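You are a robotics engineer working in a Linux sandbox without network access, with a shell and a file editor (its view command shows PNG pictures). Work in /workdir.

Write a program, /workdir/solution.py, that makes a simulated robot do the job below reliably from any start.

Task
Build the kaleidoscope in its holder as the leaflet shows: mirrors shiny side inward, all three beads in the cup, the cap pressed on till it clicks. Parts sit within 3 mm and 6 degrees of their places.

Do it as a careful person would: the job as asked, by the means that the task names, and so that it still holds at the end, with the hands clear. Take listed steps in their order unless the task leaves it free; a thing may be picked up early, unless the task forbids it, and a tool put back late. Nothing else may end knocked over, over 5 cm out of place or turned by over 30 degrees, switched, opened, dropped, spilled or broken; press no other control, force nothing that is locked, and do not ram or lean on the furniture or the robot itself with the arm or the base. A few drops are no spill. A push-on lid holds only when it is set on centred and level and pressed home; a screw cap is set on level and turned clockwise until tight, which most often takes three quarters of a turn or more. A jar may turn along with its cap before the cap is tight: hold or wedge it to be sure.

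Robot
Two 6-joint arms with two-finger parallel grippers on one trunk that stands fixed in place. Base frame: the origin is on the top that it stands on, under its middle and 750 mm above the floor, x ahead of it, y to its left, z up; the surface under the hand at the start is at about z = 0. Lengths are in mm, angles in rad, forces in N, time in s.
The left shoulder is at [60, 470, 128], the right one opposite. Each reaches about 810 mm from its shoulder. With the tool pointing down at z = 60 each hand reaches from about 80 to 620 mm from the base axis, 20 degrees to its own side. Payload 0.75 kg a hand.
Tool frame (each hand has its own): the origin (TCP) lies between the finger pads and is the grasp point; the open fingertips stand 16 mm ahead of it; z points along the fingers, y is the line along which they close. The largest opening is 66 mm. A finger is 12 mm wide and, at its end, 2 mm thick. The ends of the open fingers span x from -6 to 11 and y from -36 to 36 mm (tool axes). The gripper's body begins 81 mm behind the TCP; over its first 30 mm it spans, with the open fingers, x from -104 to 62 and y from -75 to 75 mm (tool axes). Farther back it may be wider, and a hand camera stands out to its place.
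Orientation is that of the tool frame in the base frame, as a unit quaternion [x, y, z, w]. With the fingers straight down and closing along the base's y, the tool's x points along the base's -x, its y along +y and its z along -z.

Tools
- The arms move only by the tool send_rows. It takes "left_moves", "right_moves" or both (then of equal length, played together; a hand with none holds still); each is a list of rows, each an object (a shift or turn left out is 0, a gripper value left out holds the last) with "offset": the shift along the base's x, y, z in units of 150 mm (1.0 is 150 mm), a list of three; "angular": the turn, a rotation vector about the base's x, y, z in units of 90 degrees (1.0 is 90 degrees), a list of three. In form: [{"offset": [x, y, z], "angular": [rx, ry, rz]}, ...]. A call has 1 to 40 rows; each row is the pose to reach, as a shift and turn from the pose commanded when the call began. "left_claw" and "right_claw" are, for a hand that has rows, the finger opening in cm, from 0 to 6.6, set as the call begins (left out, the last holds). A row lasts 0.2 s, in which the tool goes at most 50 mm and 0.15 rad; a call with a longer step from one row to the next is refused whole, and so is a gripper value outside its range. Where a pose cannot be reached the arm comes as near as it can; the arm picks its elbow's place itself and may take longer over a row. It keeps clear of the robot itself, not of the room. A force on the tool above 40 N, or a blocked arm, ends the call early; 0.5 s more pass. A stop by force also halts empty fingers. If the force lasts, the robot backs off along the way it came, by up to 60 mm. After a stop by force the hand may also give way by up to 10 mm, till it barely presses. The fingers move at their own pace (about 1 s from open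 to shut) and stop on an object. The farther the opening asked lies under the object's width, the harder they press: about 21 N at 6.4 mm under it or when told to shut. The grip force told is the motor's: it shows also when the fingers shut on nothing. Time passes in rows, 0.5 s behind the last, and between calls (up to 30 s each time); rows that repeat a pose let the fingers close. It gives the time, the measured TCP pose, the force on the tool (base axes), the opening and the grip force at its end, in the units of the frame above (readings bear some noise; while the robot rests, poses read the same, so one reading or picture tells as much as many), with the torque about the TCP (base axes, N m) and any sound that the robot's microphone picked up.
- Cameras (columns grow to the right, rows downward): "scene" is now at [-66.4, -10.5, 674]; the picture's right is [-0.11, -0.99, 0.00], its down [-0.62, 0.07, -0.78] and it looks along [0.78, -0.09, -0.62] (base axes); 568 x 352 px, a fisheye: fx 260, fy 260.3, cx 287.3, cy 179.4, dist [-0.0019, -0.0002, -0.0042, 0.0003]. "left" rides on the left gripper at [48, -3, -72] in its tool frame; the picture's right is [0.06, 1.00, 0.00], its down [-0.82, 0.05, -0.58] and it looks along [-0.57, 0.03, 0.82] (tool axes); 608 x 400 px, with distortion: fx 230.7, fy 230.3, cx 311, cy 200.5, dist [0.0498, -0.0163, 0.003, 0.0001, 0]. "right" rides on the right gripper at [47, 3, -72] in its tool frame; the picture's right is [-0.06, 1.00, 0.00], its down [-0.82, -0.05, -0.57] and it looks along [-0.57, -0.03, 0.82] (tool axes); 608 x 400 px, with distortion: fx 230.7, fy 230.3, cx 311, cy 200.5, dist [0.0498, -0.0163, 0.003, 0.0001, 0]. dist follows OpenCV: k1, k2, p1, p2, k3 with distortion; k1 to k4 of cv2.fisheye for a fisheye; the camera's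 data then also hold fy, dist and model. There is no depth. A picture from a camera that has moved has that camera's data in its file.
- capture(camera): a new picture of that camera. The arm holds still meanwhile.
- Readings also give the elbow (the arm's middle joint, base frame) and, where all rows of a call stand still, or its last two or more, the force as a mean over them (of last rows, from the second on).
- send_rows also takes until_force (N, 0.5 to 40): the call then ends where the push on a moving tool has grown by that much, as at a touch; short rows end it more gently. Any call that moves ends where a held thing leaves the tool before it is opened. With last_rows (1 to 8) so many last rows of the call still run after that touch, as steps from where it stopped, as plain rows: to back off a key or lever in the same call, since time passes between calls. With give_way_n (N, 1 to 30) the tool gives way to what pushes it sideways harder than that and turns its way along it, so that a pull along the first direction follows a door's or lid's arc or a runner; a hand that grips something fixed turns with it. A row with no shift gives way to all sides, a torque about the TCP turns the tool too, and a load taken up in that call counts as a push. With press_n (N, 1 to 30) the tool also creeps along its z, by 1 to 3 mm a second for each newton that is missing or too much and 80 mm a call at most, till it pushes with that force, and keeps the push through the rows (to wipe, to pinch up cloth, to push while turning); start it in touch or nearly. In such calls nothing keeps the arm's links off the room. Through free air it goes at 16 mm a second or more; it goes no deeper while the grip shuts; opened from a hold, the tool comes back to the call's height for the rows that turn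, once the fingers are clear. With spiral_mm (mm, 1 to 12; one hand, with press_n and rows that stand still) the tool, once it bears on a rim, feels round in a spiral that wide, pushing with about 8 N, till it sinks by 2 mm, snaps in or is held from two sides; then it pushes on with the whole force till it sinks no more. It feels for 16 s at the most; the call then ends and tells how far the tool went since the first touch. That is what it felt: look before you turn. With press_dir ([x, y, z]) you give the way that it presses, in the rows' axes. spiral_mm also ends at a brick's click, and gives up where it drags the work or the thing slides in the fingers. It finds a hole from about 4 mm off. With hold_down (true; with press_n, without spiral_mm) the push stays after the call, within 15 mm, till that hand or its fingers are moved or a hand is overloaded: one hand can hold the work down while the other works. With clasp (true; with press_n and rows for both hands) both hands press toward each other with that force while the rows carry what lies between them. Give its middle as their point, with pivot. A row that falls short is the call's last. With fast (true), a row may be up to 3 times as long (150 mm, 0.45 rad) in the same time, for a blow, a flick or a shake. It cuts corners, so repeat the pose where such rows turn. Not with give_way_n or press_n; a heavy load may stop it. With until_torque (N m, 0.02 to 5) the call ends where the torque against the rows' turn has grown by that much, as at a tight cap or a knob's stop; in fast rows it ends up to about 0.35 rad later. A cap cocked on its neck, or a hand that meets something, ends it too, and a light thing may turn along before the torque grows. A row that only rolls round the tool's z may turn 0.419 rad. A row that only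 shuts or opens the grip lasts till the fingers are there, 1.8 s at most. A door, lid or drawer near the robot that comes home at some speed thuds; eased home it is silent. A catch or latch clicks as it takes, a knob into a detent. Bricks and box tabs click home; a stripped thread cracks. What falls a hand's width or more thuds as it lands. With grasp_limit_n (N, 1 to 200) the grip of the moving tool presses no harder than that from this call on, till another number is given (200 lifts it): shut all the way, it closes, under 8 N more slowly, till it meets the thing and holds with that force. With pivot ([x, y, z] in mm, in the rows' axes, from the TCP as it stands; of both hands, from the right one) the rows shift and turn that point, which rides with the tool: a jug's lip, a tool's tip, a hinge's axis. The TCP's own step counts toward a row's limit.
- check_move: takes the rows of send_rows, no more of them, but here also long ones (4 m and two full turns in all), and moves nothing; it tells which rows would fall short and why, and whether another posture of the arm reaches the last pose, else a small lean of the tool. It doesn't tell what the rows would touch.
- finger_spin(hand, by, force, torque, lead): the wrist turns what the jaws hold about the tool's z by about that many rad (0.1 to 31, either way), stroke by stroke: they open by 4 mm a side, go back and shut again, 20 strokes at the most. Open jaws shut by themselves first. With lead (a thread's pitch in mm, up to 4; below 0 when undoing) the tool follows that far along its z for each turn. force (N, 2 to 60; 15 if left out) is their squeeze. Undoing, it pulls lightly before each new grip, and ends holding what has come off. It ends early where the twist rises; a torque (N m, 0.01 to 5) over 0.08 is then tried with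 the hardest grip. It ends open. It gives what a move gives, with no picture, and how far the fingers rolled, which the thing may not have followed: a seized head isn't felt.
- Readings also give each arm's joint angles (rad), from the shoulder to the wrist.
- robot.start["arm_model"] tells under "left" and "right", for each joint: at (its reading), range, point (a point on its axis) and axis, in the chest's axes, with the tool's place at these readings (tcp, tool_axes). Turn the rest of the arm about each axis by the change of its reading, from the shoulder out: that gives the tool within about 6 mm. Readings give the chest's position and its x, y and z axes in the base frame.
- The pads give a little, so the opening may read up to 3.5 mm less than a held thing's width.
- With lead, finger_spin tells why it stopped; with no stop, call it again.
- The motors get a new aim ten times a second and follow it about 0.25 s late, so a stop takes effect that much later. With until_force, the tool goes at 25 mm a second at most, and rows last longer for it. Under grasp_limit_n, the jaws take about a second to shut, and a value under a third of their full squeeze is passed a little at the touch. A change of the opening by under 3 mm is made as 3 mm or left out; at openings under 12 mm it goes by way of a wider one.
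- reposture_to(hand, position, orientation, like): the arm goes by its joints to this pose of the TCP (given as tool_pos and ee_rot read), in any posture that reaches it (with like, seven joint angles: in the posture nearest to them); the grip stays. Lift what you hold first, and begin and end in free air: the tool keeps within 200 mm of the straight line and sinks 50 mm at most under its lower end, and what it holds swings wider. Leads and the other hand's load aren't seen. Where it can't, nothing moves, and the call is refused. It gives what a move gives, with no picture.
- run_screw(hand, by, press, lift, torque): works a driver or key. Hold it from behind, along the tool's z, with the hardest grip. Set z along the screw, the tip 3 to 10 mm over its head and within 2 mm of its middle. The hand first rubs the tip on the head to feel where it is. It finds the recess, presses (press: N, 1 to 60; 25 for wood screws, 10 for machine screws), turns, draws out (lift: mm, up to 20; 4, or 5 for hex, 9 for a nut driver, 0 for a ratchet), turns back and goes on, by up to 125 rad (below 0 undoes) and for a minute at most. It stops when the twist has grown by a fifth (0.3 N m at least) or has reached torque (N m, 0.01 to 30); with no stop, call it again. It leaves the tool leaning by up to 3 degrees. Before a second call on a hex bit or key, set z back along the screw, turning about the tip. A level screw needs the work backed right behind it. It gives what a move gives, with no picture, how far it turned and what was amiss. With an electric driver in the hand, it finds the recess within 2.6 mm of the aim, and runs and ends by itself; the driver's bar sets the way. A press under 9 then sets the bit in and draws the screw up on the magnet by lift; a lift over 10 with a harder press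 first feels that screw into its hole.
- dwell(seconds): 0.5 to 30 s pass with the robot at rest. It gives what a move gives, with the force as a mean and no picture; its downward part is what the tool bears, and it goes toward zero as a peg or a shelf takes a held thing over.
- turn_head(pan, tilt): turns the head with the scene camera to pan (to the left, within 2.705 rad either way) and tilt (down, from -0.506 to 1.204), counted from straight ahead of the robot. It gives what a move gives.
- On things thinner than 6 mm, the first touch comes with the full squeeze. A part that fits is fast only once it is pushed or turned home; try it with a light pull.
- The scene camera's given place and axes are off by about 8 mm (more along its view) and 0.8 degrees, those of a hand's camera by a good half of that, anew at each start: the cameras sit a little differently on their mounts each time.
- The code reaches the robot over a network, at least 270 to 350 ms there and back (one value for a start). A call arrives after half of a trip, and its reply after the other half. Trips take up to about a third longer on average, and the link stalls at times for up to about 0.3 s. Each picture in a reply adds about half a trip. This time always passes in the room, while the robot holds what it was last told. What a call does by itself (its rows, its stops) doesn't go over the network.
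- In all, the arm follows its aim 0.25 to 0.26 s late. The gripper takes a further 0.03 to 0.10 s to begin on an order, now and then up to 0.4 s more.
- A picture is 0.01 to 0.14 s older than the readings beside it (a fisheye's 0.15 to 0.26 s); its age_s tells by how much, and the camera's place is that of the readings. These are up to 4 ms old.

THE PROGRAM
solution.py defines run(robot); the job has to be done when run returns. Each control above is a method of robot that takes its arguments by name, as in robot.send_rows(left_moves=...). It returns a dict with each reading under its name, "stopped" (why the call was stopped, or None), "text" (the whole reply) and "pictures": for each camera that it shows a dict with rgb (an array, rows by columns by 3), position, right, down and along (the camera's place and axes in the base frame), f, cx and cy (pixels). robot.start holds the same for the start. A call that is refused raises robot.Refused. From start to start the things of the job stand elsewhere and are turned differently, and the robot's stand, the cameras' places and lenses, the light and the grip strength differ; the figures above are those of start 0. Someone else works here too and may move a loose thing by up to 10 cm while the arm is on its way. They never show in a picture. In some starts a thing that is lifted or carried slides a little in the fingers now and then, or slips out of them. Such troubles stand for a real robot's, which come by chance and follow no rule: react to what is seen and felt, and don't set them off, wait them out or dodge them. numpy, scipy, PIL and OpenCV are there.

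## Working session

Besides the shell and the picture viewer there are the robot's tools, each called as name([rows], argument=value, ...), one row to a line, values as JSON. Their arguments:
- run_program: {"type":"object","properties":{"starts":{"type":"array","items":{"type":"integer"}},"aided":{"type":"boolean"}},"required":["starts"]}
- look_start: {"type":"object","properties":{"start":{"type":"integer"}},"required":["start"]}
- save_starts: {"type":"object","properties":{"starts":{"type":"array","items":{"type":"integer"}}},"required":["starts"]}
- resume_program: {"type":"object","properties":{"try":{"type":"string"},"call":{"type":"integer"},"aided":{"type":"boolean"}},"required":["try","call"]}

Start 0 reads:
clock: 0.0
left_tool_pos: [261.5, 125.1, 306.0]
left_ee_rot: [0.003, 1.0, 0.008, -0.006]
left_ft_force: [-0.1, 0.1, 0.2]
left_wrist_torque: [0.04, 0.0, -0.06]
left_grip_width: 66.1
left_finger_force: 0.0
left_joint angles: [1.042, 0.204, 0.0, 1.04, 0.002, 1.916, 1.037]
left_elbow: [120.1, 367.0, 409.9]
right_tool_pos: [340.5, -89.5, 263.1]
right_ee_rot: [-0.004, 1.0, -0.009, -0.007]
right_ft_force: [-0.1, -0.1, 0.7]
right_wrist_torque: [-0.01, 0.01, 0.01]
right_grip_width: 66.1
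right_finger_force: 0.0
right_joint angles: [0.935, 0.489, 0.0, 0.749, 0.002, 1.925, 0.927]
right_elbow: [175.0, -314.0, 365.0]
chest position: [0.1, 0.3, 127.9]
chest axes: [[1.0, -0.0004, 0.0], [0.0004, 1.0, 0.0], [0.0, 0.0, 1.0]]
head pan, tilt: [-0.112, 0.672]
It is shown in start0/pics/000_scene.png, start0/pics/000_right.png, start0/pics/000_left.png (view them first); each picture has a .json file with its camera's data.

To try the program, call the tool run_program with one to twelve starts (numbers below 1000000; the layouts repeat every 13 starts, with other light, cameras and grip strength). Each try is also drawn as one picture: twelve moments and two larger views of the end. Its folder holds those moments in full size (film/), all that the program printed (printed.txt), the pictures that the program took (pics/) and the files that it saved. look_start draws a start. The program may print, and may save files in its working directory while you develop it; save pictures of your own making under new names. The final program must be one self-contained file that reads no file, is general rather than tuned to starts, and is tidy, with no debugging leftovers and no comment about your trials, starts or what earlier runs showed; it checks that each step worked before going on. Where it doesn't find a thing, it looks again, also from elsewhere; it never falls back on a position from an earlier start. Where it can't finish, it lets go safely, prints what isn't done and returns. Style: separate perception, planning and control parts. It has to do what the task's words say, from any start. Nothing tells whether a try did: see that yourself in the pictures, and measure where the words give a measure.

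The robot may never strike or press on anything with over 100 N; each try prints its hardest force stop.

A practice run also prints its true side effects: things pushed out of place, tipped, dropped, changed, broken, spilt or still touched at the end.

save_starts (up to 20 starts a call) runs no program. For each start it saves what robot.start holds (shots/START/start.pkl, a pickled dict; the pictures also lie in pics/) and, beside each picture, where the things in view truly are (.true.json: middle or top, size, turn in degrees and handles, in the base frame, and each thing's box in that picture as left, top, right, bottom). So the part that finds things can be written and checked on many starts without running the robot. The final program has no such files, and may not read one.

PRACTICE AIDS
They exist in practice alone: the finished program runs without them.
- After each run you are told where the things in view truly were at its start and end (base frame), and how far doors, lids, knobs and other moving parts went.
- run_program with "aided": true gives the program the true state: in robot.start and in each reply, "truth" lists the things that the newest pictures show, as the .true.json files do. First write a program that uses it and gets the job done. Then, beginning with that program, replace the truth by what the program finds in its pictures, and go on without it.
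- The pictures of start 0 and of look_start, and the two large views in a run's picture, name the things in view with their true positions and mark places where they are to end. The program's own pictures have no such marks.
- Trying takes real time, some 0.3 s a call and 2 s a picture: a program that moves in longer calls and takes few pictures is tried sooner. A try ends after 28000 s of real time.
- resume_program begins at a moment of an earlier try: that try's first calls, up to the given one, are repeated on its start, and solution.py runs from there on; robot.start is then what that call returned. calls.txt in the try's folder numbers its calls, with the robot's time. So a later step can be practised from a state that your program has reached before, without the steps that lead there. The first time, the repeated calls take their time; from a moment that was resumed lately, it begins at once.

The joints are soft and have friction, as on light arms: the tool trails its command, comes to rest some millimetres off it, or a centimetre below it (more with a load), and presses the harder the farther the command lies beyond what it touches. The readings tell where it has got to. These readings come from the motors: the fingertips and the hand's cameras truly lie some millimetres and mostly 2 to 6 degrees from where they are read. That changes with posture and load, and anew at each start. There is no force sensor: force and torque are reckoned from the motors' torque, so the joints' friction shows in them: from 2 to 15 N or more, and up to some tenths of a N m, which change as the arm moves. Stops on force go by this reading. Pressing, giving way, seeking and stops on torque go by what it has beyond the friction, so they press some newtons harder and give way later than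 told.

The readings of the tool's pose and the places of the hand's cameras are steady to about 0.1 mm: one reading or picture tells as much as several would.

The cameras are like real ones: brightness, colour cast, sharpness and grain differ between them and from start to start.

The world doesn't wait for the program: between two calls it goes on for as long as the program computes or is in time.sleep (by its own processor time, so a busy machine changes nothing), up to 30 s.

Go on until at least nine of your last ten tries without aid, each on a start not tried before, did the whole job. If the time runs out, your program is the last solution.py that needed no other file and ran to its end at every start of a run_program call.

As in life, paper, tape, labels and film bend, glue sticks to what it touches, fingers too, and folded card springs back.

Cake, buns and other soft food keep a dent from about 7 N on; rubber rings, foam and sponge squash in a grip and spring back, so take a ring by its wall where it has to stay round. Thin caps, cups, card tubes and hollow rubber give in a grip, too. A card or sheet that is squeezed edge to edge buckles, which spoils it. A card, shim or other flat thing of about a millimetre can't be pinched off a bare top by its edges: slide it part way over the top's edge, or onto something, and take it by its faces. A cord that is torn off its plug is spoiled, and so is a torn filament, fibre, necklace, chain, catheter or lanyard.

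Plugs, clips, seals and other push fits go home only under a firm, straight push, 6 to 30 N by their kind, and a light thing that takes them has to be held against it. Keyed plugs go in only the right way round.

```bash
cd /workdir; ls -laR . | head -50; cat start0/pics/*.json; nproc; free -g; python3 -V
```

```text
.:
total 16
drwxr-xr-x  4 agent agent 4096 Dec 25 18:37 .
drwxr-xr-x 22 root  root  4096 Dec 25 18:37 ..
drwxr-xr-x  2 agent agent 4096 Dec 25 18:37 pics
drwxr-xr-x  3 agent agent 4096 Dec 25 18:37 start0

./pics:
total 8
drwxr-xr-x 2 agent agent 4096 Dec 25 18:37 .
drwxr-xr-x 4 agent agent 4096 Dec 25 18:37 ..

./start0:
total 12
drwxr-xr-x 3 agent agent 4096 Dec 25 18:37 .
drwxr-xr-x 4 agent agent 4096 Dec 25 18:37 ..
drwxr-xr-x 2 agent agent 4096 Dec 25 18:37 pics

./start0/pics:
total 1008
drwxr-xr-x 2 agent agent   4096 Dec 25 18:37 .
drwxr-xr-x 3 agent agent   4096 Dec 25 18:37 ..
-rw-r--r-- 1 agent agent    270 Jan  1  1970 000_left.json
-rw-r--r-- 1 agent agent 363096 Jan  1  1970 000_left.png
-rw-r--r-- 1 agent agent    273 Jan  1  1970 000_right.json
-rw-r--r-- 1 agent agent 308303 Jan  1  1970 000_right.png
-rw-r--r-- 1 agent agent    270 Jan  1  1970 000_scene.json
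-rw-r--r-- 1 agent agent 331793 Jan  1  1970 000_scene.png
{"position": [214.1, 121.0, 378.5], "right": [-0.054, 0.9984, 0.0155], "down": [0.8233, 0.0358, 0.5665], "along": [0.565, 0.0434, -0.8239], "f": 230.7, "cx": 311.0, "cy": 200.5, "fy": 230.3, "dist": [0.0498, -0.0163, 0.003, 0.0001, 0], "model": "radial", "age_s": 0.024}{"position": [293.9, -86.3, 335.0], "right": [0.0527, 0.9985, -0.0186], "down": [0.825, -0.0331, 0.5641], "along": [0.5627, -0.0451, -0.8254], "f": 230.7, "cx": 311.0, "cy": 200.5, "fy": 230.3, "dist": [0.0498, -0.0163, 0.003, 0.0001, 0], "model": "radial", "age_s": 0.036}{"position": [-66.4, -10.5, 674.0], "right": [-0.1123, -0.9937, 0.0], "down": [-0.619, 0.07, -0.7822], "along": [0.7773, -0.0878, -0.623], "f": 260.0, "cx": 287.3, "cy": 179.4, "fy": 260.3, "dist": [-0.0019, -0.0002, -0.0042, 0.0003], "model": "fisheye", "age_s": 0.197}2
               total        used        free      shared  buff/cache   available
Mem:               3           0           3           0           0           3
Swap:              0           0           0
Python 3.13.15
```

View /workdir/start0/pics/000_scene.png

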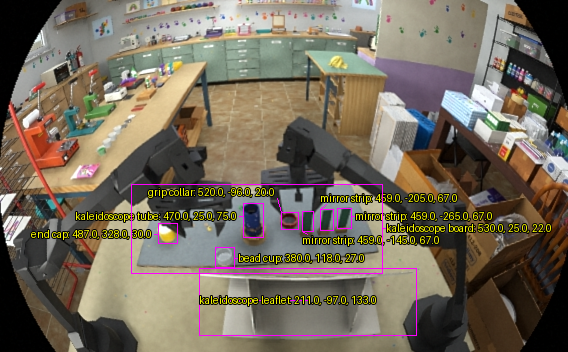

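View /workdir/start0/pics/000_right.png

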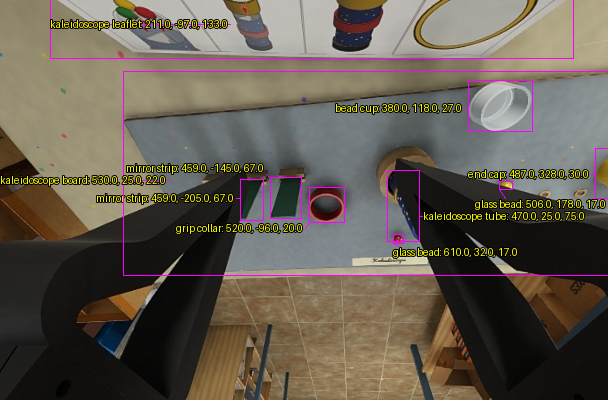

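View /workdir/start0/pics/000_left.png

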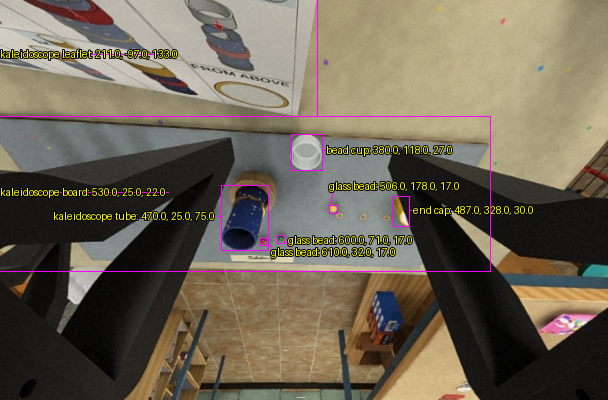

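save_starts(starts=[0,1,2,3,4,5,6,7,8,9,10,11,12])

```text
shots/0: start.pkl, pics/000_scene.true.json, pics/000_right.true.json, pics/000_left.true.json
shots/1: start.pkl, pics/000_scene.true.json, pics/000_right.true.json, pics/000_left.true.json
shots/2: start.pkl, pics/000_scene.true.json, pics/000_right.true.json, pics/000_left.true.json
shots/3: start.pkl, pics/000_scene.true.json, pics/000_right.true.json, pics/000_left.true.json
shots/4: start.pkl, pics/000_scene.true.json, pics/000_right.true.json, pics/000_left.true.json
shots/5: start.pkl, pics/000_scene.true.json, pics/000_right.true.json, pics/000_left.true.json
shots/6: start.pkl, pics/000_scene.true.json, pics/000_right.true.json, pics/000_left.true.json
shots/7: start.pkl, pics/000_scene.true.json, pics/000_right.true.json, pics/000_left.true.json
shots/8: start.pkl, pics/000_scene.true.json, pics/000_right.true.json, pics/000_left.true.json
shots/9: start.pkl, pics/000_scene.true.json, pics/000_right.true.json, pics/000_left.true.json
shots/10: start.pkl, pics/000_scene.true.json, pics/000_right.true.json, pics/000_left.true.json
shots/11: start.pkl, pics/000_scene.true.json, pics/000_right.true.json, pics/000_left.true.json
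shots/12: start.pkl, pics/000_scene.true.json, pics/000_right.true.json, pics/000_left.true.json
```

look_start(start=1)

```text
clock: 0.0
left_tool_pos: [317.1, 156.2, 264.3]
left_ee_rot: [0.003, 1.0, 0.008, -0.007]
left_ft_force: [-0.3, 0.1, 0.7]
left_wrist_torque: [-0.01, -0.02, -0.01]
left_grip_width: 65.9
left_finger_force: 0.0
left_joint angles: [0.883, 0.187, 0.0, 1.21, 0.002, 1.766, 0.88]
left_elbow: [133.1, 382.0, 412.3]
right_tool_pos: [325.2, -135.6, 263.8]
right_ee_rot: [-0.004, 1.0, -0.008, -0.006]
right_ft_force: [-0.4, -0.5, -0.3]
right_wrist_torque: [-0.03, 0.02, 0.0]
right_grip_width: 65.9
right_finger_force: 0.0
right_joint angles: [0.901, 0.269, 0.0, 1.093, 0.0, 1.798, 0.892]
right_elbow: [145.0, -362.9, 401.1]
chest position: [0.3, -0.1, 128.0]
chest axes: [[1.0, -0.0004, 0.0], [0.0004, 1.0, 0.0], [0.0, 0.0, 1.0]]
head pan, tilt: [-0.082, 0.501]
pictures: runs/002_start1/pics/000_scene.png, runs/002_start1/pics/000_right.png, runs/002_start1/pics/000_left.png
```

```bash
cd /workdir; ls -R shots/0 runs; cat shots/0/pics/000_scene.true.json; echo; cat shots/0/pics/000_left.true.json; echo; python3 -c "
import pickle
d=pickle.load(open('shots/0/start.pkl','rb'))
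for k,v in d.items():
    if k=='pictures':
        for c,p in v.items(): print(c,{a:(b if a!='rgb' else b.shape) for a,b in p.items()})
    else: print(k,v)
"; pip list 2>/dev/null
```

```text
runs:
002_start1

runs/002_start1:
pics

runs/002_start1/pics:
000_left.json
000_left.png
000_right.json
000_right.png
000_scene.json
000_scene.png

shots/0:
pics
start.pkl

shots/0/pics:
000_left.json
000_left.png
000_left.true.json
000_right.json
000_right.png
000_right.true.json
000_scene.json
000_scene.png
000_scene.true.json
{"time_s": 0.0, "things": [{"name": "mirror strip", "centre": [459.0, -145.0, 67.0], "size": [30.0, 2.0, 116.0], "yaw": 90.0, "tilt": 1, "foot_top_z": [9.0, 125.0], "box": [302, 211, 313, 231]}, {"name": "mirror strip", "centre": [459.0, -205.0, 67.0], "size": [30.0, 2.0, 116.0], "yaw": 90.0, "tilt": 1, "foot_top_z": [9.0, 125.0], "box": [320, 209, 333, 230]}, {"name": "mirror strip", "centre": [459.0, -265.0, 67.0], "size": [30.0, 2.0, 116.0], "yaw": 90.0, "tilt": 1, "foot_top_z": [9.0, 125.0], "box": [337, 208, 351, 228]}, {"name": "grip collar", "centre": [520.0, -96.0, 20.0], "size": [59.0, 59.0, 22.0], "yaw": -171.0, "tilt": 0, "foot_top_z": [9.0, 31.0], "box": [281, 212, 298, 229]}, {"name": "bead cup", "centre": [380.0, 118.0, 27.0], "size": [50.0, 50.0, 35.0], "yaw": 119.0, "tilt": 0, "foot_top_z": [9.0, 44.0], "box": [215, 247, 234, 267]}, {"name": "glass bead", "centre": [610.0, 32.0, 17.0], "size": [16.0, 15.0, 16.0], "yaw": 141.0, "tilt": 0, "foot_top_z": [9.0, 25.0]}, {"name": "glass bead", "centre": [506.0, 178.0, 17.0], "size": [16.0, 15.0, 16.0], "yaw": 41.0, "tilt": 0, "foot_top_z": [9.0, 25.0]}, {"name": "glass bead", "centre": [600.0, 71.0, 17.0], "size": [16.0, 15.0, 16.0], "yaw": 56.0, "tilt": 0, "foot_top_z": [9.0, 25.0]}, {"name":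 "end cap", "centre": [487.0, 328.0, 30.0], "size": [58.0, 58.0, 41.0], "yaw": 35.0, "tilt": 0, "foot_top_z": [9.0, 50.0], "box": [158, 223, 177, 243]}, {"name": "kaleidoscope leaflet", "centre": [211.0, -97.0, 133.0], "size": [420.0, 193.0, 265.0], "yaw": 84.0, "tilt": 0, "foot_top_z": [0.0, 265.0], "box": [199, 268, 416, 335]}, {"name": "kaleidoscope tube", "centre": [470.0, 25.0, 75.0], "size": [56.0, 56.0, 132.0], "yaw": 90.0, "tilt": 0, "foot_top_z": [9.0, 141.0], "box": [243, 203, 263, 237]}, {"name": "kaleidoscope board", "centre": [530.0, 25.0, 22.0], "size": [800.0, 340.0, 43.0], "yaw": 90.0, "tilt": 0, "foot_top_z": [0.0, 43.0], "box": [131, 184, 382, 273]}]}
{"time_s": 0.0, "things": [{"name": "mirror strip", "centre": [459.0, -145.0, 67.0], "size": [30.0, 2.0, 116.0], "yaw": 90.0, "tilt": 1, "foot_top_z": [9.0, 125.0]}, {"name": "mirror strip", "centre": [459.0, -205.0, 67.0], "size": [30.0, 2.0, 116.0], "yaw": 90.0, "tilt": 1, "foot_top_z": [9.0, 125.0]}, {"name": "mirror strip", "centre": [459.0, -265.0, 67.0], "size": [30.0, 2.0, 116.0], "yaw": 90.0, "tilt": 1, "foot_top_z": [9.0, 125.0]}, {"name": "grip collar", "centre": [520.0, -96.0, 20.0], "size": [59.0, 59.0, 22.0], "yaw": -171.0, "tilt": 0, "foot_top_z": [9.0, 31.0]}, {"name": "bead cup", "centre": [380.0, 118.0, 27.0], "size": [50.0, 50.0, 35.0], "yaw": 119.0, "tilt": 0, "foot_top_z": [9.0, 44.0], "box": [291, 134, 322, 170]}, {"name": "glass bead", "centre": [610.0, 32.0, 17.0], "size": [16.0, 15.0, 16.0], "yaw": 141.0, "tilt": 0, "foot_top_z": [9.0, 25.0], "box": [260, 238, 267, 245]}, {"name": "glass bead", "centre": [506.0, 178.0, 17.0], "size": [16.0, 15.0, 16.0], "yaw": 41.0, "tilt": 0, "foot_top_z": [9.0, 25.0], "box": [329, 205, 337, 213]}, {"name": "glass bead", "centre": [600.0, 71.0, 17.0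], "size": [16.0, 15.0, 16.0], "yaw": 56.0, "tilt": 0, "foot_top_z": [9.0, 25.0], "box": [277, 235, 284, 243]}, {"name": "end cap", "centre": [487.0, 328.0, 30.0], "size": [58.0, 58.0, 41.0], "yaw": 35.0, "tilt": 0, "foot_top_z": [9.0, 50.0], "box": [393, 196, 409, 226]}, {"name": "kaleidoscope leaflet", "centre": [211.0, -97.0, 133.0], "size": [420.0, 193.0, 265.0], "yaw": 84.0, "tilt": 0, "foot_top_z": [0.0, 265.0], "box": [-7, -4, 317, 116]}, {"name": "kaleidoscope tube", "centre": [470.0, 25.0, 75.0], "size": [56.0, 56.0, 132.0], "yaw": 90.0, "tilt": 0, "foot_top_z": [9.0, 141.0], "box": [221, 185, 268, 250]}, {"name": "kaleidoscope board", "centre": [530.0, 25.0, 22.0], "size": [800.0, 340.0, 43.0], "yaw": 90.0, "tilt": 0, "foot_top_z": [0.0, 43.0], "box": [-8, 116, 490, 271]}]}
stopped None
text clock: 0.0
left_tool_pos: [261.5, 125.1, 306.0]
left_ee_rot: [0.003, 1.0, 0.008, -0.006]
left_ft_force: [-0.1, 0.1, 0.2]
left_wrist_torque: [0.04, 0.0, -0.06]
left_grip_width: 66.1
left_finger_force: 0.0
left_joint angles: [1.042, 0.204, 0.0, 1.04, 0.002, 1.916, 1.037]
left_elbow: [120.1, 367.0, 409.9]
right_tool_pos: [340.5, -89.5, 263.1]
right_ee_rot: [-0.004, 1.0, -0.009, -0.007]
right_ft_force: [-0.1, -0.1, 0.7]
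right_wrist_torque: [-0.01, 0.01, 0.01]
right_grip_width: 66.1
right_finger_force: 0.0
right_joint angles: [0.935, 0.489, 0.0, 0.749, 0.002, 1.925, 0.927]
right_elbow: [175.0, -314.0, 365.0]
chest position: [0.1, 0.3, 127.9]
chest axes: [[1.0, -0.0004, 0.0], [0.0004, 1.0, 0.0], [0.0, 0.0, 1.0]]
head pan, tilt: [-0.112, 0.672]
clock 0.0
left_tool_pos [261.5, 125.1, 306.0]
left_ee_rot [0.003, 1.0, 0.008, -0.006]
left_ft_force [-0.1, 0.1, 0.2]
left_wrist_torque [0.04, 0.0, -0.06]
left_grip_width 66.1
left_finger_force 0.0
left_joint angles [1.042, 0.204, 0.0, 1.04, 0.002, 1.916, 1.037]
left_elbow [120.1, 367.0, 409.9]
right_tool_pos [340.5, -89.5, 263.1]
right_ee_rot [-0.004, 1.0, -0.009, -0.007]
right_ft_force [-0.1, -0.1, 0.7]
right_wrist_torque [-0.01, 0.01, 0.01]
right_grip_width 66.1
right_finger_force 0.0
right_joint angles [0.935, 0.489, 0.0, 0.749, 0.002, 1.925, 0.927]
right_elbow [175.0, -314.0, 365.0]
chest position [0.1, 0.3, 127.9]
chest axes [[1.0, -0.0004, 0.0], [0.0004, 1.0, 0.0], [0.0, 0.0, 1.0]]
head pan, tilt [-0.112, 0.672]
scene {'position': array([-66.4, -10.5, 674. ]), 'right': array([-0.1123, -0.9937,  0.    ]), 'down': array([-0.619 ,  0.07  , -0.7822]), 'along': array([ 0.7773, -0.0878, -0.623 ]), 'f': 260.0, 'cx': 287.3, 'cy': 179.4, 'fy': 260.3, 'dist': array([-0.0019, -0.0002, -0.0042,  0.0003]), 'model': 'fisheye', 'age_s': 0.197, 'rgb': (352, 568, 3)}
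right {'position': array([293.9, -86.3, 335. ]), 'right': array([ 0.0527,  0.9985, -0.0186]), 'down': array([ 0.825 , -0.0331,  0.5641]), 'along': array([ 0.5627, -0.0451, -0.8254]), 'f': 230.7, 'cx': 311.0, 'cy': 200.5, 'fy': 230.3, 'dist': array([ 0.0498, -0.0163,  0.003 ,  0.0001,  0.    ]), 'model': 'radial', 'age_s': 0.036, 'rgb': (400, 608, 3)}
left {'position': array([214.1, 121. , 378.5]), 'right': array([-0.054 ,  0.9984,  0.0155]), 'down': array([0.8233, 0.0358, 0.5665]), 'along': array([ 0.565 ,  0.0434, -0.8239]), 'f': 230.7, 'cx': 311.0, 'cy': 200.5, 'fy': 230.3, 'dist': array([ 0.0498, -0.0163,  0.003 ,  0.0001,  0.    ]), 'model': 'radial', 'age_s': 0.024, 'rgb': (400, 608, 3)}
arm_model {'left': {'at': [1.04144, 0.20438, 0.0, 1.04022, 0.00244, 1.91724, 1.0362], 'range': [[-3.05433, 3.05433], [-1.81514, 1.22173], [0.0, 0.0], [0.03491, 3.10669], [-3.05433, 3.05433], [-1.8326, 2.19911], [-3.05433, 3.05433]], 'point': [[60.0, 470.0, -48.0], [60.0, 470.0, 0.0], [60.0, 470.0, 0.0], [120.2, 367.1, 281.7], [215.9, 203.6, 345.8], [263.7, 121.8, 377.8], [262.4, 123.5, 273.1]], 'axis': [[0.0, 0.0, -1.0], [0.8631, 0.505, 0.0], [0.0, 0.0, 0.0], [0.8631, 0.505, 0.0], [-0.4784, 0.8176, -0.3205], [0.8635, 0.5043, -0.0023], [0.0121, -0.0162, 0.9998]], 'slides': [False, False, False, False, False, False, False], 'tcp': [261.4, 125.1, 178.1], 'tool_axes': [[-0.9999, 0.0052, 0.0114], [0.0054, 0.9999, 0.0162], [-0.0113, 0.0162, -0.9998]]}, 'right': {'at': [0.93532, 0.48922, 0.0, 0.74962, 0.00192, 1.9251, 0.92764], 'range': [[-3.05433, 3.05433], [-1.81514, 1.22173], [0.0, 0.0], [0.03491, 3.10669], [-3.05433, 3.05433], [-1.8326, 2.19911], [-3.05433, 3.05433]], 'point': [[60.0, -470.0, -48.0], [60.0, -470.0, 0.0], [60.0, -470.0, 0.0], [174.9, -314.2, 236.9], [287.1, -162.1, 302.0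], [343.2, -86.0, 334.6], [341.7, -87.7, 229.9]], 'axis': [[0.0, 0.0, 1.0], [-0.8048, 0.5935, 0.0], [0.0, 0.0, 0.0], [-0.8048, 0.5935, 0.0], [0.5611, 0.7609, 0.326], [-0.8052, 0.593, 0.0018], [-0.0147, -0.0169, -0.9998]], 'slides': [False, False, False, False, False, False, False], 'tcp': [340.3, -89.3, 135.0], 'tool_axes': [[-0.9999, -0.0076, 0.014], [-0.0078, 0.9998, -0.0168], [-0.0139, -0.0169, -0.9998]]}}
```

View /workdir/runs/002_start1/pics/000_scene.png

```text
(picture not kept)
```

```bash
cd /workdir; cat > tab.py <<'E'
import json,pickle,sys
for s in map(int,sys.argv[1:]):
    T={}
    for c in ['scene','left','right']:
        for t in json.load(open(f'shots/{s}/pics/000_{c}.true.json'))['things']:
            T[(t['name'],tuple(t['centre']))]=t
    d=pickle.load(open(f'shots/{s}/start.pkl','rb'))
    print('==',s,d['left_tool_pos'],d['right_tool_pos'],d['head pan, tilt'],d['chest position'],d['chest axes'][0], d['pictures']['scene']['position'])
    for k,t in T.items():
        print('  ',t['name'],t['centre'],t['size'],t['yaw'],t['tilt'],{a:b for a,b in t.items() if a not in('name','centre','size','yaw','tilt','box','foot_top_z')})
E
python3 tab.py 0 1 2 3 4 5 6 7 8 9 10 11 12; python3 -c "
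import cv2,scipy,numpy,PIL;print(cv2.__version__,scipy.__version__,numpy.__version__,PIL.__version__)
import matplotlib"
```

```text
== 0 [261.5, 125.1, 306.0] [340.5, -89.5, 263.1] [-0.112, 0.672] [0.1, 0.3, 127.9] [1.0, -0.0004, 0.0] [-66.4 -10.5 674. ]
   mirror strip [459.0, -145.0, 67.0] [30.0, 2.0, 116.0] 90.0 1 {}
   mirror strip [459.0, -205.0, 67.0] [30.0, 2.0, 116.0] 90.0 1 {}
   mirror strip [459.0, -265.0, 67.0] [30.0, 2.0, 116.0] 90.0 1 {}
   grip collar [520.0, -96.0, 20.0] [59.0, 59.0, 22.0] -171.0 0 {}
   bead cup [380.0, 118.0, 27.0] [50.0, 50.0, 35.0] 119.0 0 {}
   glass bead [610.0, 32.0, 17.0] [16.0, 15.0, 16.0] 141.0 0 {}
   glass bead [506.0, 178.0, 17.0] [16.0, 15.0, 16.0] 41.0 0 {}
   glass bead [600.0, 71.0, 17.0] [16.0, 15.0, 16.0] 56.0 0 {}
   end cap [487.0, 328.0, 30.0] [58.0, 58.0, 41.0] 35.0 0 {}
   kaleidoscope leaflet [211.0, -97.0, 133.0] [420.0, 193.0, 265.0] 84.0 0 {}
   kaleidoscope tube [470.0, 25.0, 75.0] [56.0, 56.0, 132.0] 90.0 0 {}
   kaleidoscope board [530.0, 25.0, 22.0] [800.0, 340.0, 43.0] 90.0 0 {}
== 1 [317.1, 156.2, 264.3] [325.2, -135.6, 263.8] [-0.082, 0.501] [0.3, -0.1, 128.0] [1.0, -0.0004, 0.0] [-60.2  -8.2 690.7]
   mirror strip [459.0, -145.0, 67.0] [30.0, 2.0, 116.0] 90.0 1 {}
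   mirror strip [459.0, -205.0, 67.0] [30.0, 2.0, 116.0] 90.0 1 {}
   mirror strip [459.0, -265.0, 67.0] [30.0, 2.0, 116.0] 90.0 1 {}
   grip collar [566.0, -37.0, 20.0] [59.0, 59.0, 22.0] -175.0 0 {}
   bead cup [389.0, -44.0, 27.0] [50.0, 50.0, 35.0] 12.0 0 {}
   glass bead [504.0, 94.0, 17.0] [16.0, 15.0, 16.0] -124.0 0 {}
   glass bead [621.0, 53.0, 17.0] [16.0, 15.0, 16.0] -167.0 0 {}
   glass bead [617.0, 125.0, 17.0] [16.0, 15.0, 16.0] 126.0 0 {}
   end cap [414.0, 299.0, 30.0] [58.0, 58.0, 41.0] 10.0 0 {}
   kaleidoscope leaflet [212.0, 70.0, 133.0] [420.0, 193.0, 265.0] 87.0 0 {}
   kaleidoscope tube [470.0, 25.0, 75.0] [56.0, 56.0, 132.0] 90.0 0 {}
   kaleidoscope board [530.0, 25.0, 22.0] [800.0, 340.0, 43.0] 90.0 0 {}
== 2 [343.5, 83.1, 262.9] [296.6, -192.6, 264.9] [0.103, 0.644] [-0.0, -0.1, 128.0] [1.0, -0.0004, 0.0] [-65.2   9.9 676.7]
   mirror strip [409.0, -195.0, 67.0] [30.0, 2.0, 116.0] 90.0 1 {}
   mirror strip [409.0, -255.0, 67.0] [30.0, 2.0, 116.0] 90.0 1 {}
   mirror strip [409.0, -315.0, 67.0] [30.0, 2.0, 116.0] 90.0 1 {}
   grip collar [522.0, -276.0, 20.0] [59.0, 59.0, 22.0] 9.0 0 {}
   bead cup [329.0, -186.0, 27.0] [50.0, 50.0, 35.0] -46.0 0 {}
   glass bead [484.0, 106.0, 17.0] [16.0, 15.0, 16.0] -154.0 0 {}
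   glass bead [519.0, 105.0, 17.0] [16.0, 15.0, 16.0] -75.0 0 {}
   glass bead [525.0, -41.0, 17.0] [16.0, 15.0, 16.0] -39.0 0 {}
   end cap [319.0, 311.0, 30.0] [58.0, 58.0, 41.0] -131.0 0 {}
   kaleidoscope tube [420.0, -25.0, 75.0] [56.0, 56.0, 132.0] 90.0 0 {}
   kaleidoscope leaflet [167.0, -44.0, 133.0] [420.0, 193.0, 265.0] 93.0 0 {}
   kaleidoscope board [480.0, -25.0, 22.0] [800.0, 340.0, 43.0] 90.0 0 {}
== 3 [283.5, 54.0, 263.1] [409.9, -366.7, 264.4] [-0.113, 0.531] [0.1, 0.1, 128.0] [1.0, -0.0004, 0.0] [-61.3 -11.2 687.7]
   mirror strip [459.0, -245.0, 67.0] [30.0, 2.0, 116.0] 90.0 1 {}
   mirror strip [459.0, -305.0, 67.0] [30.0, 2.0, 116.0] 90.0 1 {}
   mirror strip [459.0, -365.0, 67.0] [30.0, 2.0, 116.0] 90.0 1 {}
   grip collar [608.0, -199.0, 20.0] [59.0, 59.0, 22.0] -168.0 0 {}
   bead cup [497.0, 65.0, 27.0] [50.0, 50.0, 35.0] -98.0 0 {}
   glass bead [645.0, -80.0, 17.0] [16.0, 15.0, 16.0] -118.0 0 {}
   glass bead [514.0, -171.0, 17.0] [16.0, 15.0, 16.0] 133.0 0 {}
   glass bead [634.0, 147.0, 17.0] [16.0, 15.0, 16.0] 87.0 0 {}
   end cap [376.0, -77.0, 30.0] [58.0, 58.0, 41.0] 149.0 0 {}
   kaleidoscope leaflet [176.0, 26.0, 133.0] [420.0, 193.0, 265.0] 94.0 0 {}
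   kaleidoscope tube [470.0, -75.0, 75.0] [56.0, 56.0, 132.0] 90.0 0 {}
   kaleidoscope board [530.0, -75.0, 22.0] [800.0, 340.0, 43.0] 90.0 0 {}
== 4 [308.3, 174.0, 264.3] [278.3, -74.2, 286.0] [-0.093, 1.201] [-0.1, 0.0, 128.0] [1.0, -0.0004, 0.0] [-100.6   -5.5  632.4]
   mirror strip [459.0, -145.0, 67.0] [30.0, 2.0, 116.0] 90.0 1 {}
   mirror strip [459.0, -205.0, 67.0] [30.0, 2.0, 116.0] 90.0 1 {}
   mirror strip [459.0, -265.0, 67.0] [30.0, 2.0, 116.0] 90.0 1 {}
   grip collar [634.0, 73.0, 20.0] [59.0, 59.0, 22.0] 118.0 0 {}
   bead cup [340.0, 175.0, 22.0] [50.0, 50.0, 35.0] 169.0 15 {}
   glass bead [561.0, 52.0, 17.0] [16.0, 15.0, 16.0] 66.0 0 {}
   glass bead [601.0, 183.0, 17.0] [16.0, 15.0, 16.0] -150.0 0 {}
   glass bead [551.0, 345.0, 17.0] [16.0, 15.0, 16.0] -95.0 0 {}
   end cap [458.0, 257.0, 30.0] [58.0, 58.0, 41.0] -133.0 0 {}
   kaleidoscope leaflet [188.0, -27.0, 133.0] [420.0, 193.0, 265.0] 88.0 0 {}
   kaleidoscope tube [470.0, 25.0, 75.0] [56.0, 56.0, 132.0] 90.0 0 {}
   kaleidoscope board [530.0, 25.0, 22.0] [800.0, 340.0, 43.0] 90.0 0 {}
== 5 [310.5, 169.6, 304.4] [341.9, -84.0, 262.5] [0.112, 0.819] [-0.0, 0.0, 128.2] [1.0, 0.0, 0.0] [-73.7   9.7 660.7]
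   mirror strip [459.0, -145.0, 67.0] [30.0, 2.0, 116.0] 90.0 1 {}
   mirror strip [459.0, -205.0, 67.0] [30.0, 2.0, 116.0] 90.0 1 {}
   mirror strip [459.0, -265.0, 67.0] [30.0, 2.0, 116.0] 90.0 1 {}
   grip collar [624.0, 32.0, 20.0] [59.0, 59.0, 22.0] -22.0 0 {}
   bead cup [448.0, 318.0, 27.0] [50.0, 50.0, 35.0] -156.0 0 {}
   glass bead [575.0, -121.0, 17.0] [16.0, 15.0, 16.0] -78.0 0 {}
   glass bead [561.0, 329.0, 17.0] [16.0, 15.0, 16.0] -90.0 0 {}
   glass bead [568.0, 132.0, 17.0] [16.0, 15.0, 16.0] -6.0 0 {}
   end cap [363.0, 61.0, 30.0] [58.0, 58.0, 41.0] 172.0 0 {}
   kaleidoscope leaflet [178.0, -29.0, 133.0] [420.0, 193.0, 265.0] 84.0 0 {}
   kaleidoscope tube [470.0, 25.0, 75.0] [56.0, 56.0, 132.0] 90.0 0 {}
   kaleidoscope board [530.0, 25.0, 22.0] [800.0, 340.0, 43.0] 90.0 0 {}
== 6 [323.3, 143.8, 284.0] [320.5, -147.2, 263.9] [-0.072, 0.492] [0.0, -0.1, 128.0] [1.0, -0.0004, 0.0] [-59.9  -7.2 691.6]
   mirror strip [459.0, -145.0, 67.0] [30.0, 2.0, 116.0] 90.0 1 {}
   mirror strip [459.0, -205.0, 67.0] [30.0, 2.0, 116.0] 90.0 1 {}
   mirror strip [459.0, -265.0, 67.0] [30.0, 2.0, 116.0] 90.0 1 {}
   grip collar [506.0, -216.0, 20.0] [59.0, 59.0, 22.0] -2.0 0 {}
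   bead cup [388.0, 133.0, 27.0] [50.0, 50.0, 35.0] -146.0 0 {}
   glass bead [540.0, -12.0, 17.0] [16.0, 15.0, 16.0] -177.0 0 {}
   glass bead [544.0, 81.0, 17.0] [16.0, 15.0, 16.0] -120.0 0 {}
   glass bead [555.0, -44.0, 17.0] [16.0, 15.0, 16.0] -93.0 0 {}
   end cap [363.0, 6.0, 30.0] [58.0, 58.0, 41.0] 156.0 0 {}
   kaleidoscope leaflet [170.0, 44.0, 133.0] [420.0, 193.0, 265.0] 90.0 0 {}
   kaleidoscope tube [470.0, 25.0, 75.0] [56.0, 56.0, 132.0] 90.0 0 {}
   kaleidoscope board [530.0, 25.0, 22.0] [800.0, 340.0, 43.0] 90.0 0 {}
== 7 [342.8, 87.0, 262.6] [312.2, -732.5, 254.8] [0.166, 0.567] [-0.0, -0.0, 128.1] [1.0, -0.0004, 0.0] [-63.2  16.2 684.2]
   mirror strip [459.0, -245.0, 67.0] [30.0, 2.0, 116.0] 90.0 1 {}
   mirror strip [459.0, -305.0, 67.0] [30.0, 2.0, 116.0] 90.0 1 {}
   mirror strip [459.0, -365.0, 67.0] [30.0, 2.0, 116.0] 90.0 1 {}
   grip collar [518.0, -333.0, 20.0] [59.0, 59.0, 22.0] 88.0 0 {}
   bead cup [427.0, 54.0, 27.0] [50.0, 50.0, 35.0] 21.0 0 {}
   glass bead [648.0, -137.0, 17.0] [16.0, 15.0, 16.0] -89.0 0 {}
   glass bead [503.0, 109.0, 17.0] [16.0, 15.0, 16.0] 48.0 0 {}
   end cap [472.0, 233.0, 30.0] [58.0, 58.0, 41.0] 10.0 0 {}
   kaleidoscope tube [470.0, -75.0, 75.0] [56.0, 56.0, 132.0] 90.0 0 {}
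   kaleidoscope leaflet [171.0, -96.0, 133.0] [420.0, 193.0, 265.0] 88.0 0 {}
   kaleidoscope board [530.0, -75.0, 22.0] [800.0, 340.0, 43.0] 90.0 0 {}
== 8 [311.8, 166.7, 264.0] [327.3, -132.4, 263.7] [-0.171, 0.52] [0.2, -0.1, 128.0] [1.0, -0.0004, 0.0] [-61.8 -16.9 688.8]
   mirror strip [459.0, -145.0, 67.0] [30.0, 2.0, 116.0] 90.0 1 {}
   mirror strip [459.0, -205.0, 67.0] [30.0, 2.0, 116.0] 90.0 1 {}
   mirror strip [459.0, -265.0, 67.0] [30.0, 2.0, 116.0] 90.0 1 {}
   grip collar [594.0, 19.0, 20.0] [59.0, 59.0, 22.0] -130.0 0 {}
   bead cup [399.0, -27.0, 27.0] [50.0, 50.0, 35.0] -100.0 0 {}
   glass bead [583.0, 321.0, 17.0] [16.0, 15.0, 16.0] 52.0 0 {}
   glass bead [582.0, 253.0, 17.0] [16.0, 15.0, 16.0] -170.0 0 {}
   glass bead [543.0, 138.0, 17.0] [16.0, 15.0, 16.0] -149.0 0 {}
   end cap [465.0, 219.0, 30.0] [58.0, 58.0, 41.0] -64.0 0 {}
   kaleidoscope leaflet [213.0, 25.0, 133.0] [420.0, 193.0, 265.0] 87.0 0 {}
   kaleidoscope tube [470.0, 25.0, 75.0] [56.0, 56.0, 132.0] 90.0 0 {}
   kaleidoscope board [530.0, 25.0, 22.0] [800.0, 340.0, 43.0] 90.0 0 {}
== 9 [256.6, 134.7, 304.8] [331.0, -120.7, 263.6] [0.086, 0.887] [0.0, -0.0, 127.9] [1.0, -0.0004, 0.0] [-77.4   7.1 655. ]
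   mirror strip [459.0, -145.0, 67.0] [30.0, 2.0, 116.0] 90.0 1 {}
   mirror strip [459.0, -205.0, 67.0] [30.0, 2.0, 116.0] 90.0 1 {}
   mirror strip [459.0, -265.0, 67.0] [30.0, 2.0, 116.0] 90.0 1 {}
   grip collar [638.0, -167.0, 20.0] [59.0, 59.0, 22.0] -60.0 0 {}
   bead cup [457.0, 382.0, 27.0] [50.0, 50.0, 35.0] 97.0 0 {}
   glass bead [594.0, 75.0, 17.0] [16.0, 15.0, 16.0] -153.0 0 {}
   glass bead [518.0, 298.0, 17.0] [16.0, 15.0, 16.0] 165.0 2 {}
   glass bead [580.0, 359.0, 17.0] [16.0, 15.0, 16.0] 82.0 0 {}
   end cap [361.0, 86.0, 30.0] [58.0, 58.0, 41.0] 3.0 0 {}
   kaleidoscope leaflet [182.0, -65.0, 133.0] [420.0, 193.0, 265.0] 87.0 0 {}
   kaleidoscope tube [470.0, 25.0, 75.0] [56.0, 56.0, 132.0] 90.0 0 {}
   kaleidoscope board [530.0, 25.0, 22.0] [800.0, 340.0, 43.0] 90.0 0 {}
== 10 [267.3, 111.6, 292.4] [320.8, -145.0, 263.7] [-0.054, 1.026] [-0.1, 0.1, 127.9] [1.0, -0.0004, 0.0] [-86.7  -4.  644. ]
   mirror strip [459.0, -145.0, 67.0] [30.0, 2.0, 116.0] 90.0 1 {}
   mirror strip [459.0, -205.0, 67.0] [30.0, 2.0, 116.0] 90.0 1 {}
   mirror strip [459.0, -265.0, 67.0] [30.0, 2.0, 116.0] 90.0 1 {}
   grip collar [610.0, -1.0, 20.0] [59.0, 59.0, 22.0] 25.0 0 {}
   bead cup [340.0, 266.0, 22.0] [50.0, 50.0, 35.0] 92.0 14 {}
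   glass bead [535.0, -72.0, 17.0] [16.0, 15.0, 16.0] 16.0 0 {}
   glass bead [615.0, 69.0, 17.0] [16.0, 15.0, 16.0] 72.0 0 {}
   glass bead [516.0, 241.0, 17.0] [16.0, 15.0, 16.0] 148.0 0 {}
   end cap [392.0, 103.0, 30.0] [58.0, 58.0, 41.0] 103.0 0 {}
   kaleidoscope leaflet [184.0, -32.0, 133.0] [420.0, 193.0, 265.0] 91.0 0 {}
   kaleidoscope tube [470.0, 25.0, 75.0] [56.0, 56.0, 132.0] 90.0 0 {}
   kaleidoscope board [530.0, 25.0, 22.0] [800.0, 340.0, 43.0] 90.0 0 {}
== 11 [333.5, 116.8, 263.4] [295.6, -193.6, 264.5] [0.103, 1.201] [0.0, 0.0, 128.1] [1.0, -0.0004, 0.0] [-100.6    6.1  632.4]
   mirror strip [459.0, -195.0, 67.0] [30.0, 2.0, 116.0] 90.0 1 {}
   mirror strip [459.0, -255.0, 67.0] [30.0, 2.0, 116.0] 90.0 1 {}
   mirror strip [459.0, -315.0, 67.0] [30.0, 2.0, 116.0] 90.0 1 {}
   grip collar [529.0, -130.0, 20.0] [59.0, 59.0, 22.0] -171.0 0 {}
   bead cup [392.0, -38.0, 27.0] [50.0, 50.0, 35.0] -141.0 0 {}
   glass bead [601.0, 297.0, 17.0] [16.0, 15.0, 16.0] -39.0 0 {}
   glass bead [501.0, 132.0, 17.0] [16.0, 15.0, 16.0] 13.0 0 {}
   glass bead [584.0, -24.0, 17.0] [16.0, 15.0, 16.0] 150.0 0 {}
   end cap [343.0, 213.0, 26.0] [58.0, 58.0, 41.0] -107.0 13 {}
   kaleidoscope leaflet [175.0, -18.0, 133.0] [420.0, 193.0, 265.0] 86.0 0 {}
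   kaleidoscope tube [470.0, -25.0, 75.0] [56.0, 56.0, 132.0] 90.0 0 {}
   kaleidoscope board [530.0, -25.0, 22.0] [800.0, 340.0, 43.0] 90.0 0 {}
== 12 [305.8, 178.0, 264.3] [326.1, -133.4, 263.3] [0.389, 0.826] [0.0, -0.2, 128.1] [1.0, 0.0, 0.0] [-79.9  32.8 660.1]
   mirror strip [459.0, -145.0, 67.0] [30.0, 2.0, 116.0] 90.0 1 {}
   mirror strip [459.0, -205.0, 67.0] [30.0, 2.0, 116.0] 90.0 1 {}
   mirror strip [459.0, -265.0, 67.0] [30.0, 2.0, 116.0] 90.0 1 {}
   grip collar [585.0, 96.0, 20.0] [59.0, 59.0, 22.0] -2.0 0 {}
   bead cup [394.0, 80.0, 27.0] [50.0, 50.0, 35.0] -144.0 0 {}
   glass bead [641.0, 168.0, 17.0] [16.0, 15.0, 16.0] -44.0 0 {}
   glass bead [552.0, 166.0, 17.0] [16.0, 15.0, 16.0] -54.0 0 {}
   glass bead [597.0, 368.0, 17.0] [16.0, 15.0, 16.0] 27.0 0 {}
   end cap [462.0, 319.0, 30.0] [58.0, 58.0, 41.0] 175.0 0 {}
   kaleidoscope leaflet [182.0, 93.0, 133.0] [420.0, 193.0, 265.0] 86.0 0 {}
   kaleidoscope tube [470.0, 25.0, 75.0] [56.0, 56.0, 132.0] 90.0 0 {}
   kaleidoscope board [530.0, 25.0, 22.0] [800.0, 340.0, 43.0] 90.0 0 {}
4.12.0 1.16.1 2.3.5 12.3.0Traceback (most recent call last):
  File "<string>", line 3, in <module>
    import matplotlib
ModuleNotFoundError: No module named 'matplotlib'
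```

```bash
cd /workdir; mkdir -p v; python3 -c "
import cv2,numpy as np
ims=[]
for s in range(12):
    im=cv2.imread(f'shots/{s}/pics/000_scene.png'); ims.append(im)
cv2.imwrite('v/a.png',np.vstack([np.hstack(ims[i*3:i*3+3]) for i in range(4)]))
for c in ['left','right']:
  ims=[]
  for s in range(12):
    im=cv2.imread(f'shots/{s}/pics/000_{c}.png'); ims.append(im)
  cv2.imwrite(f'v/{c}.png',np.vstack([np.hstack(ims[i*3:i*3+3]) for i in range(4)]))
"
```

```text
(no output)
```

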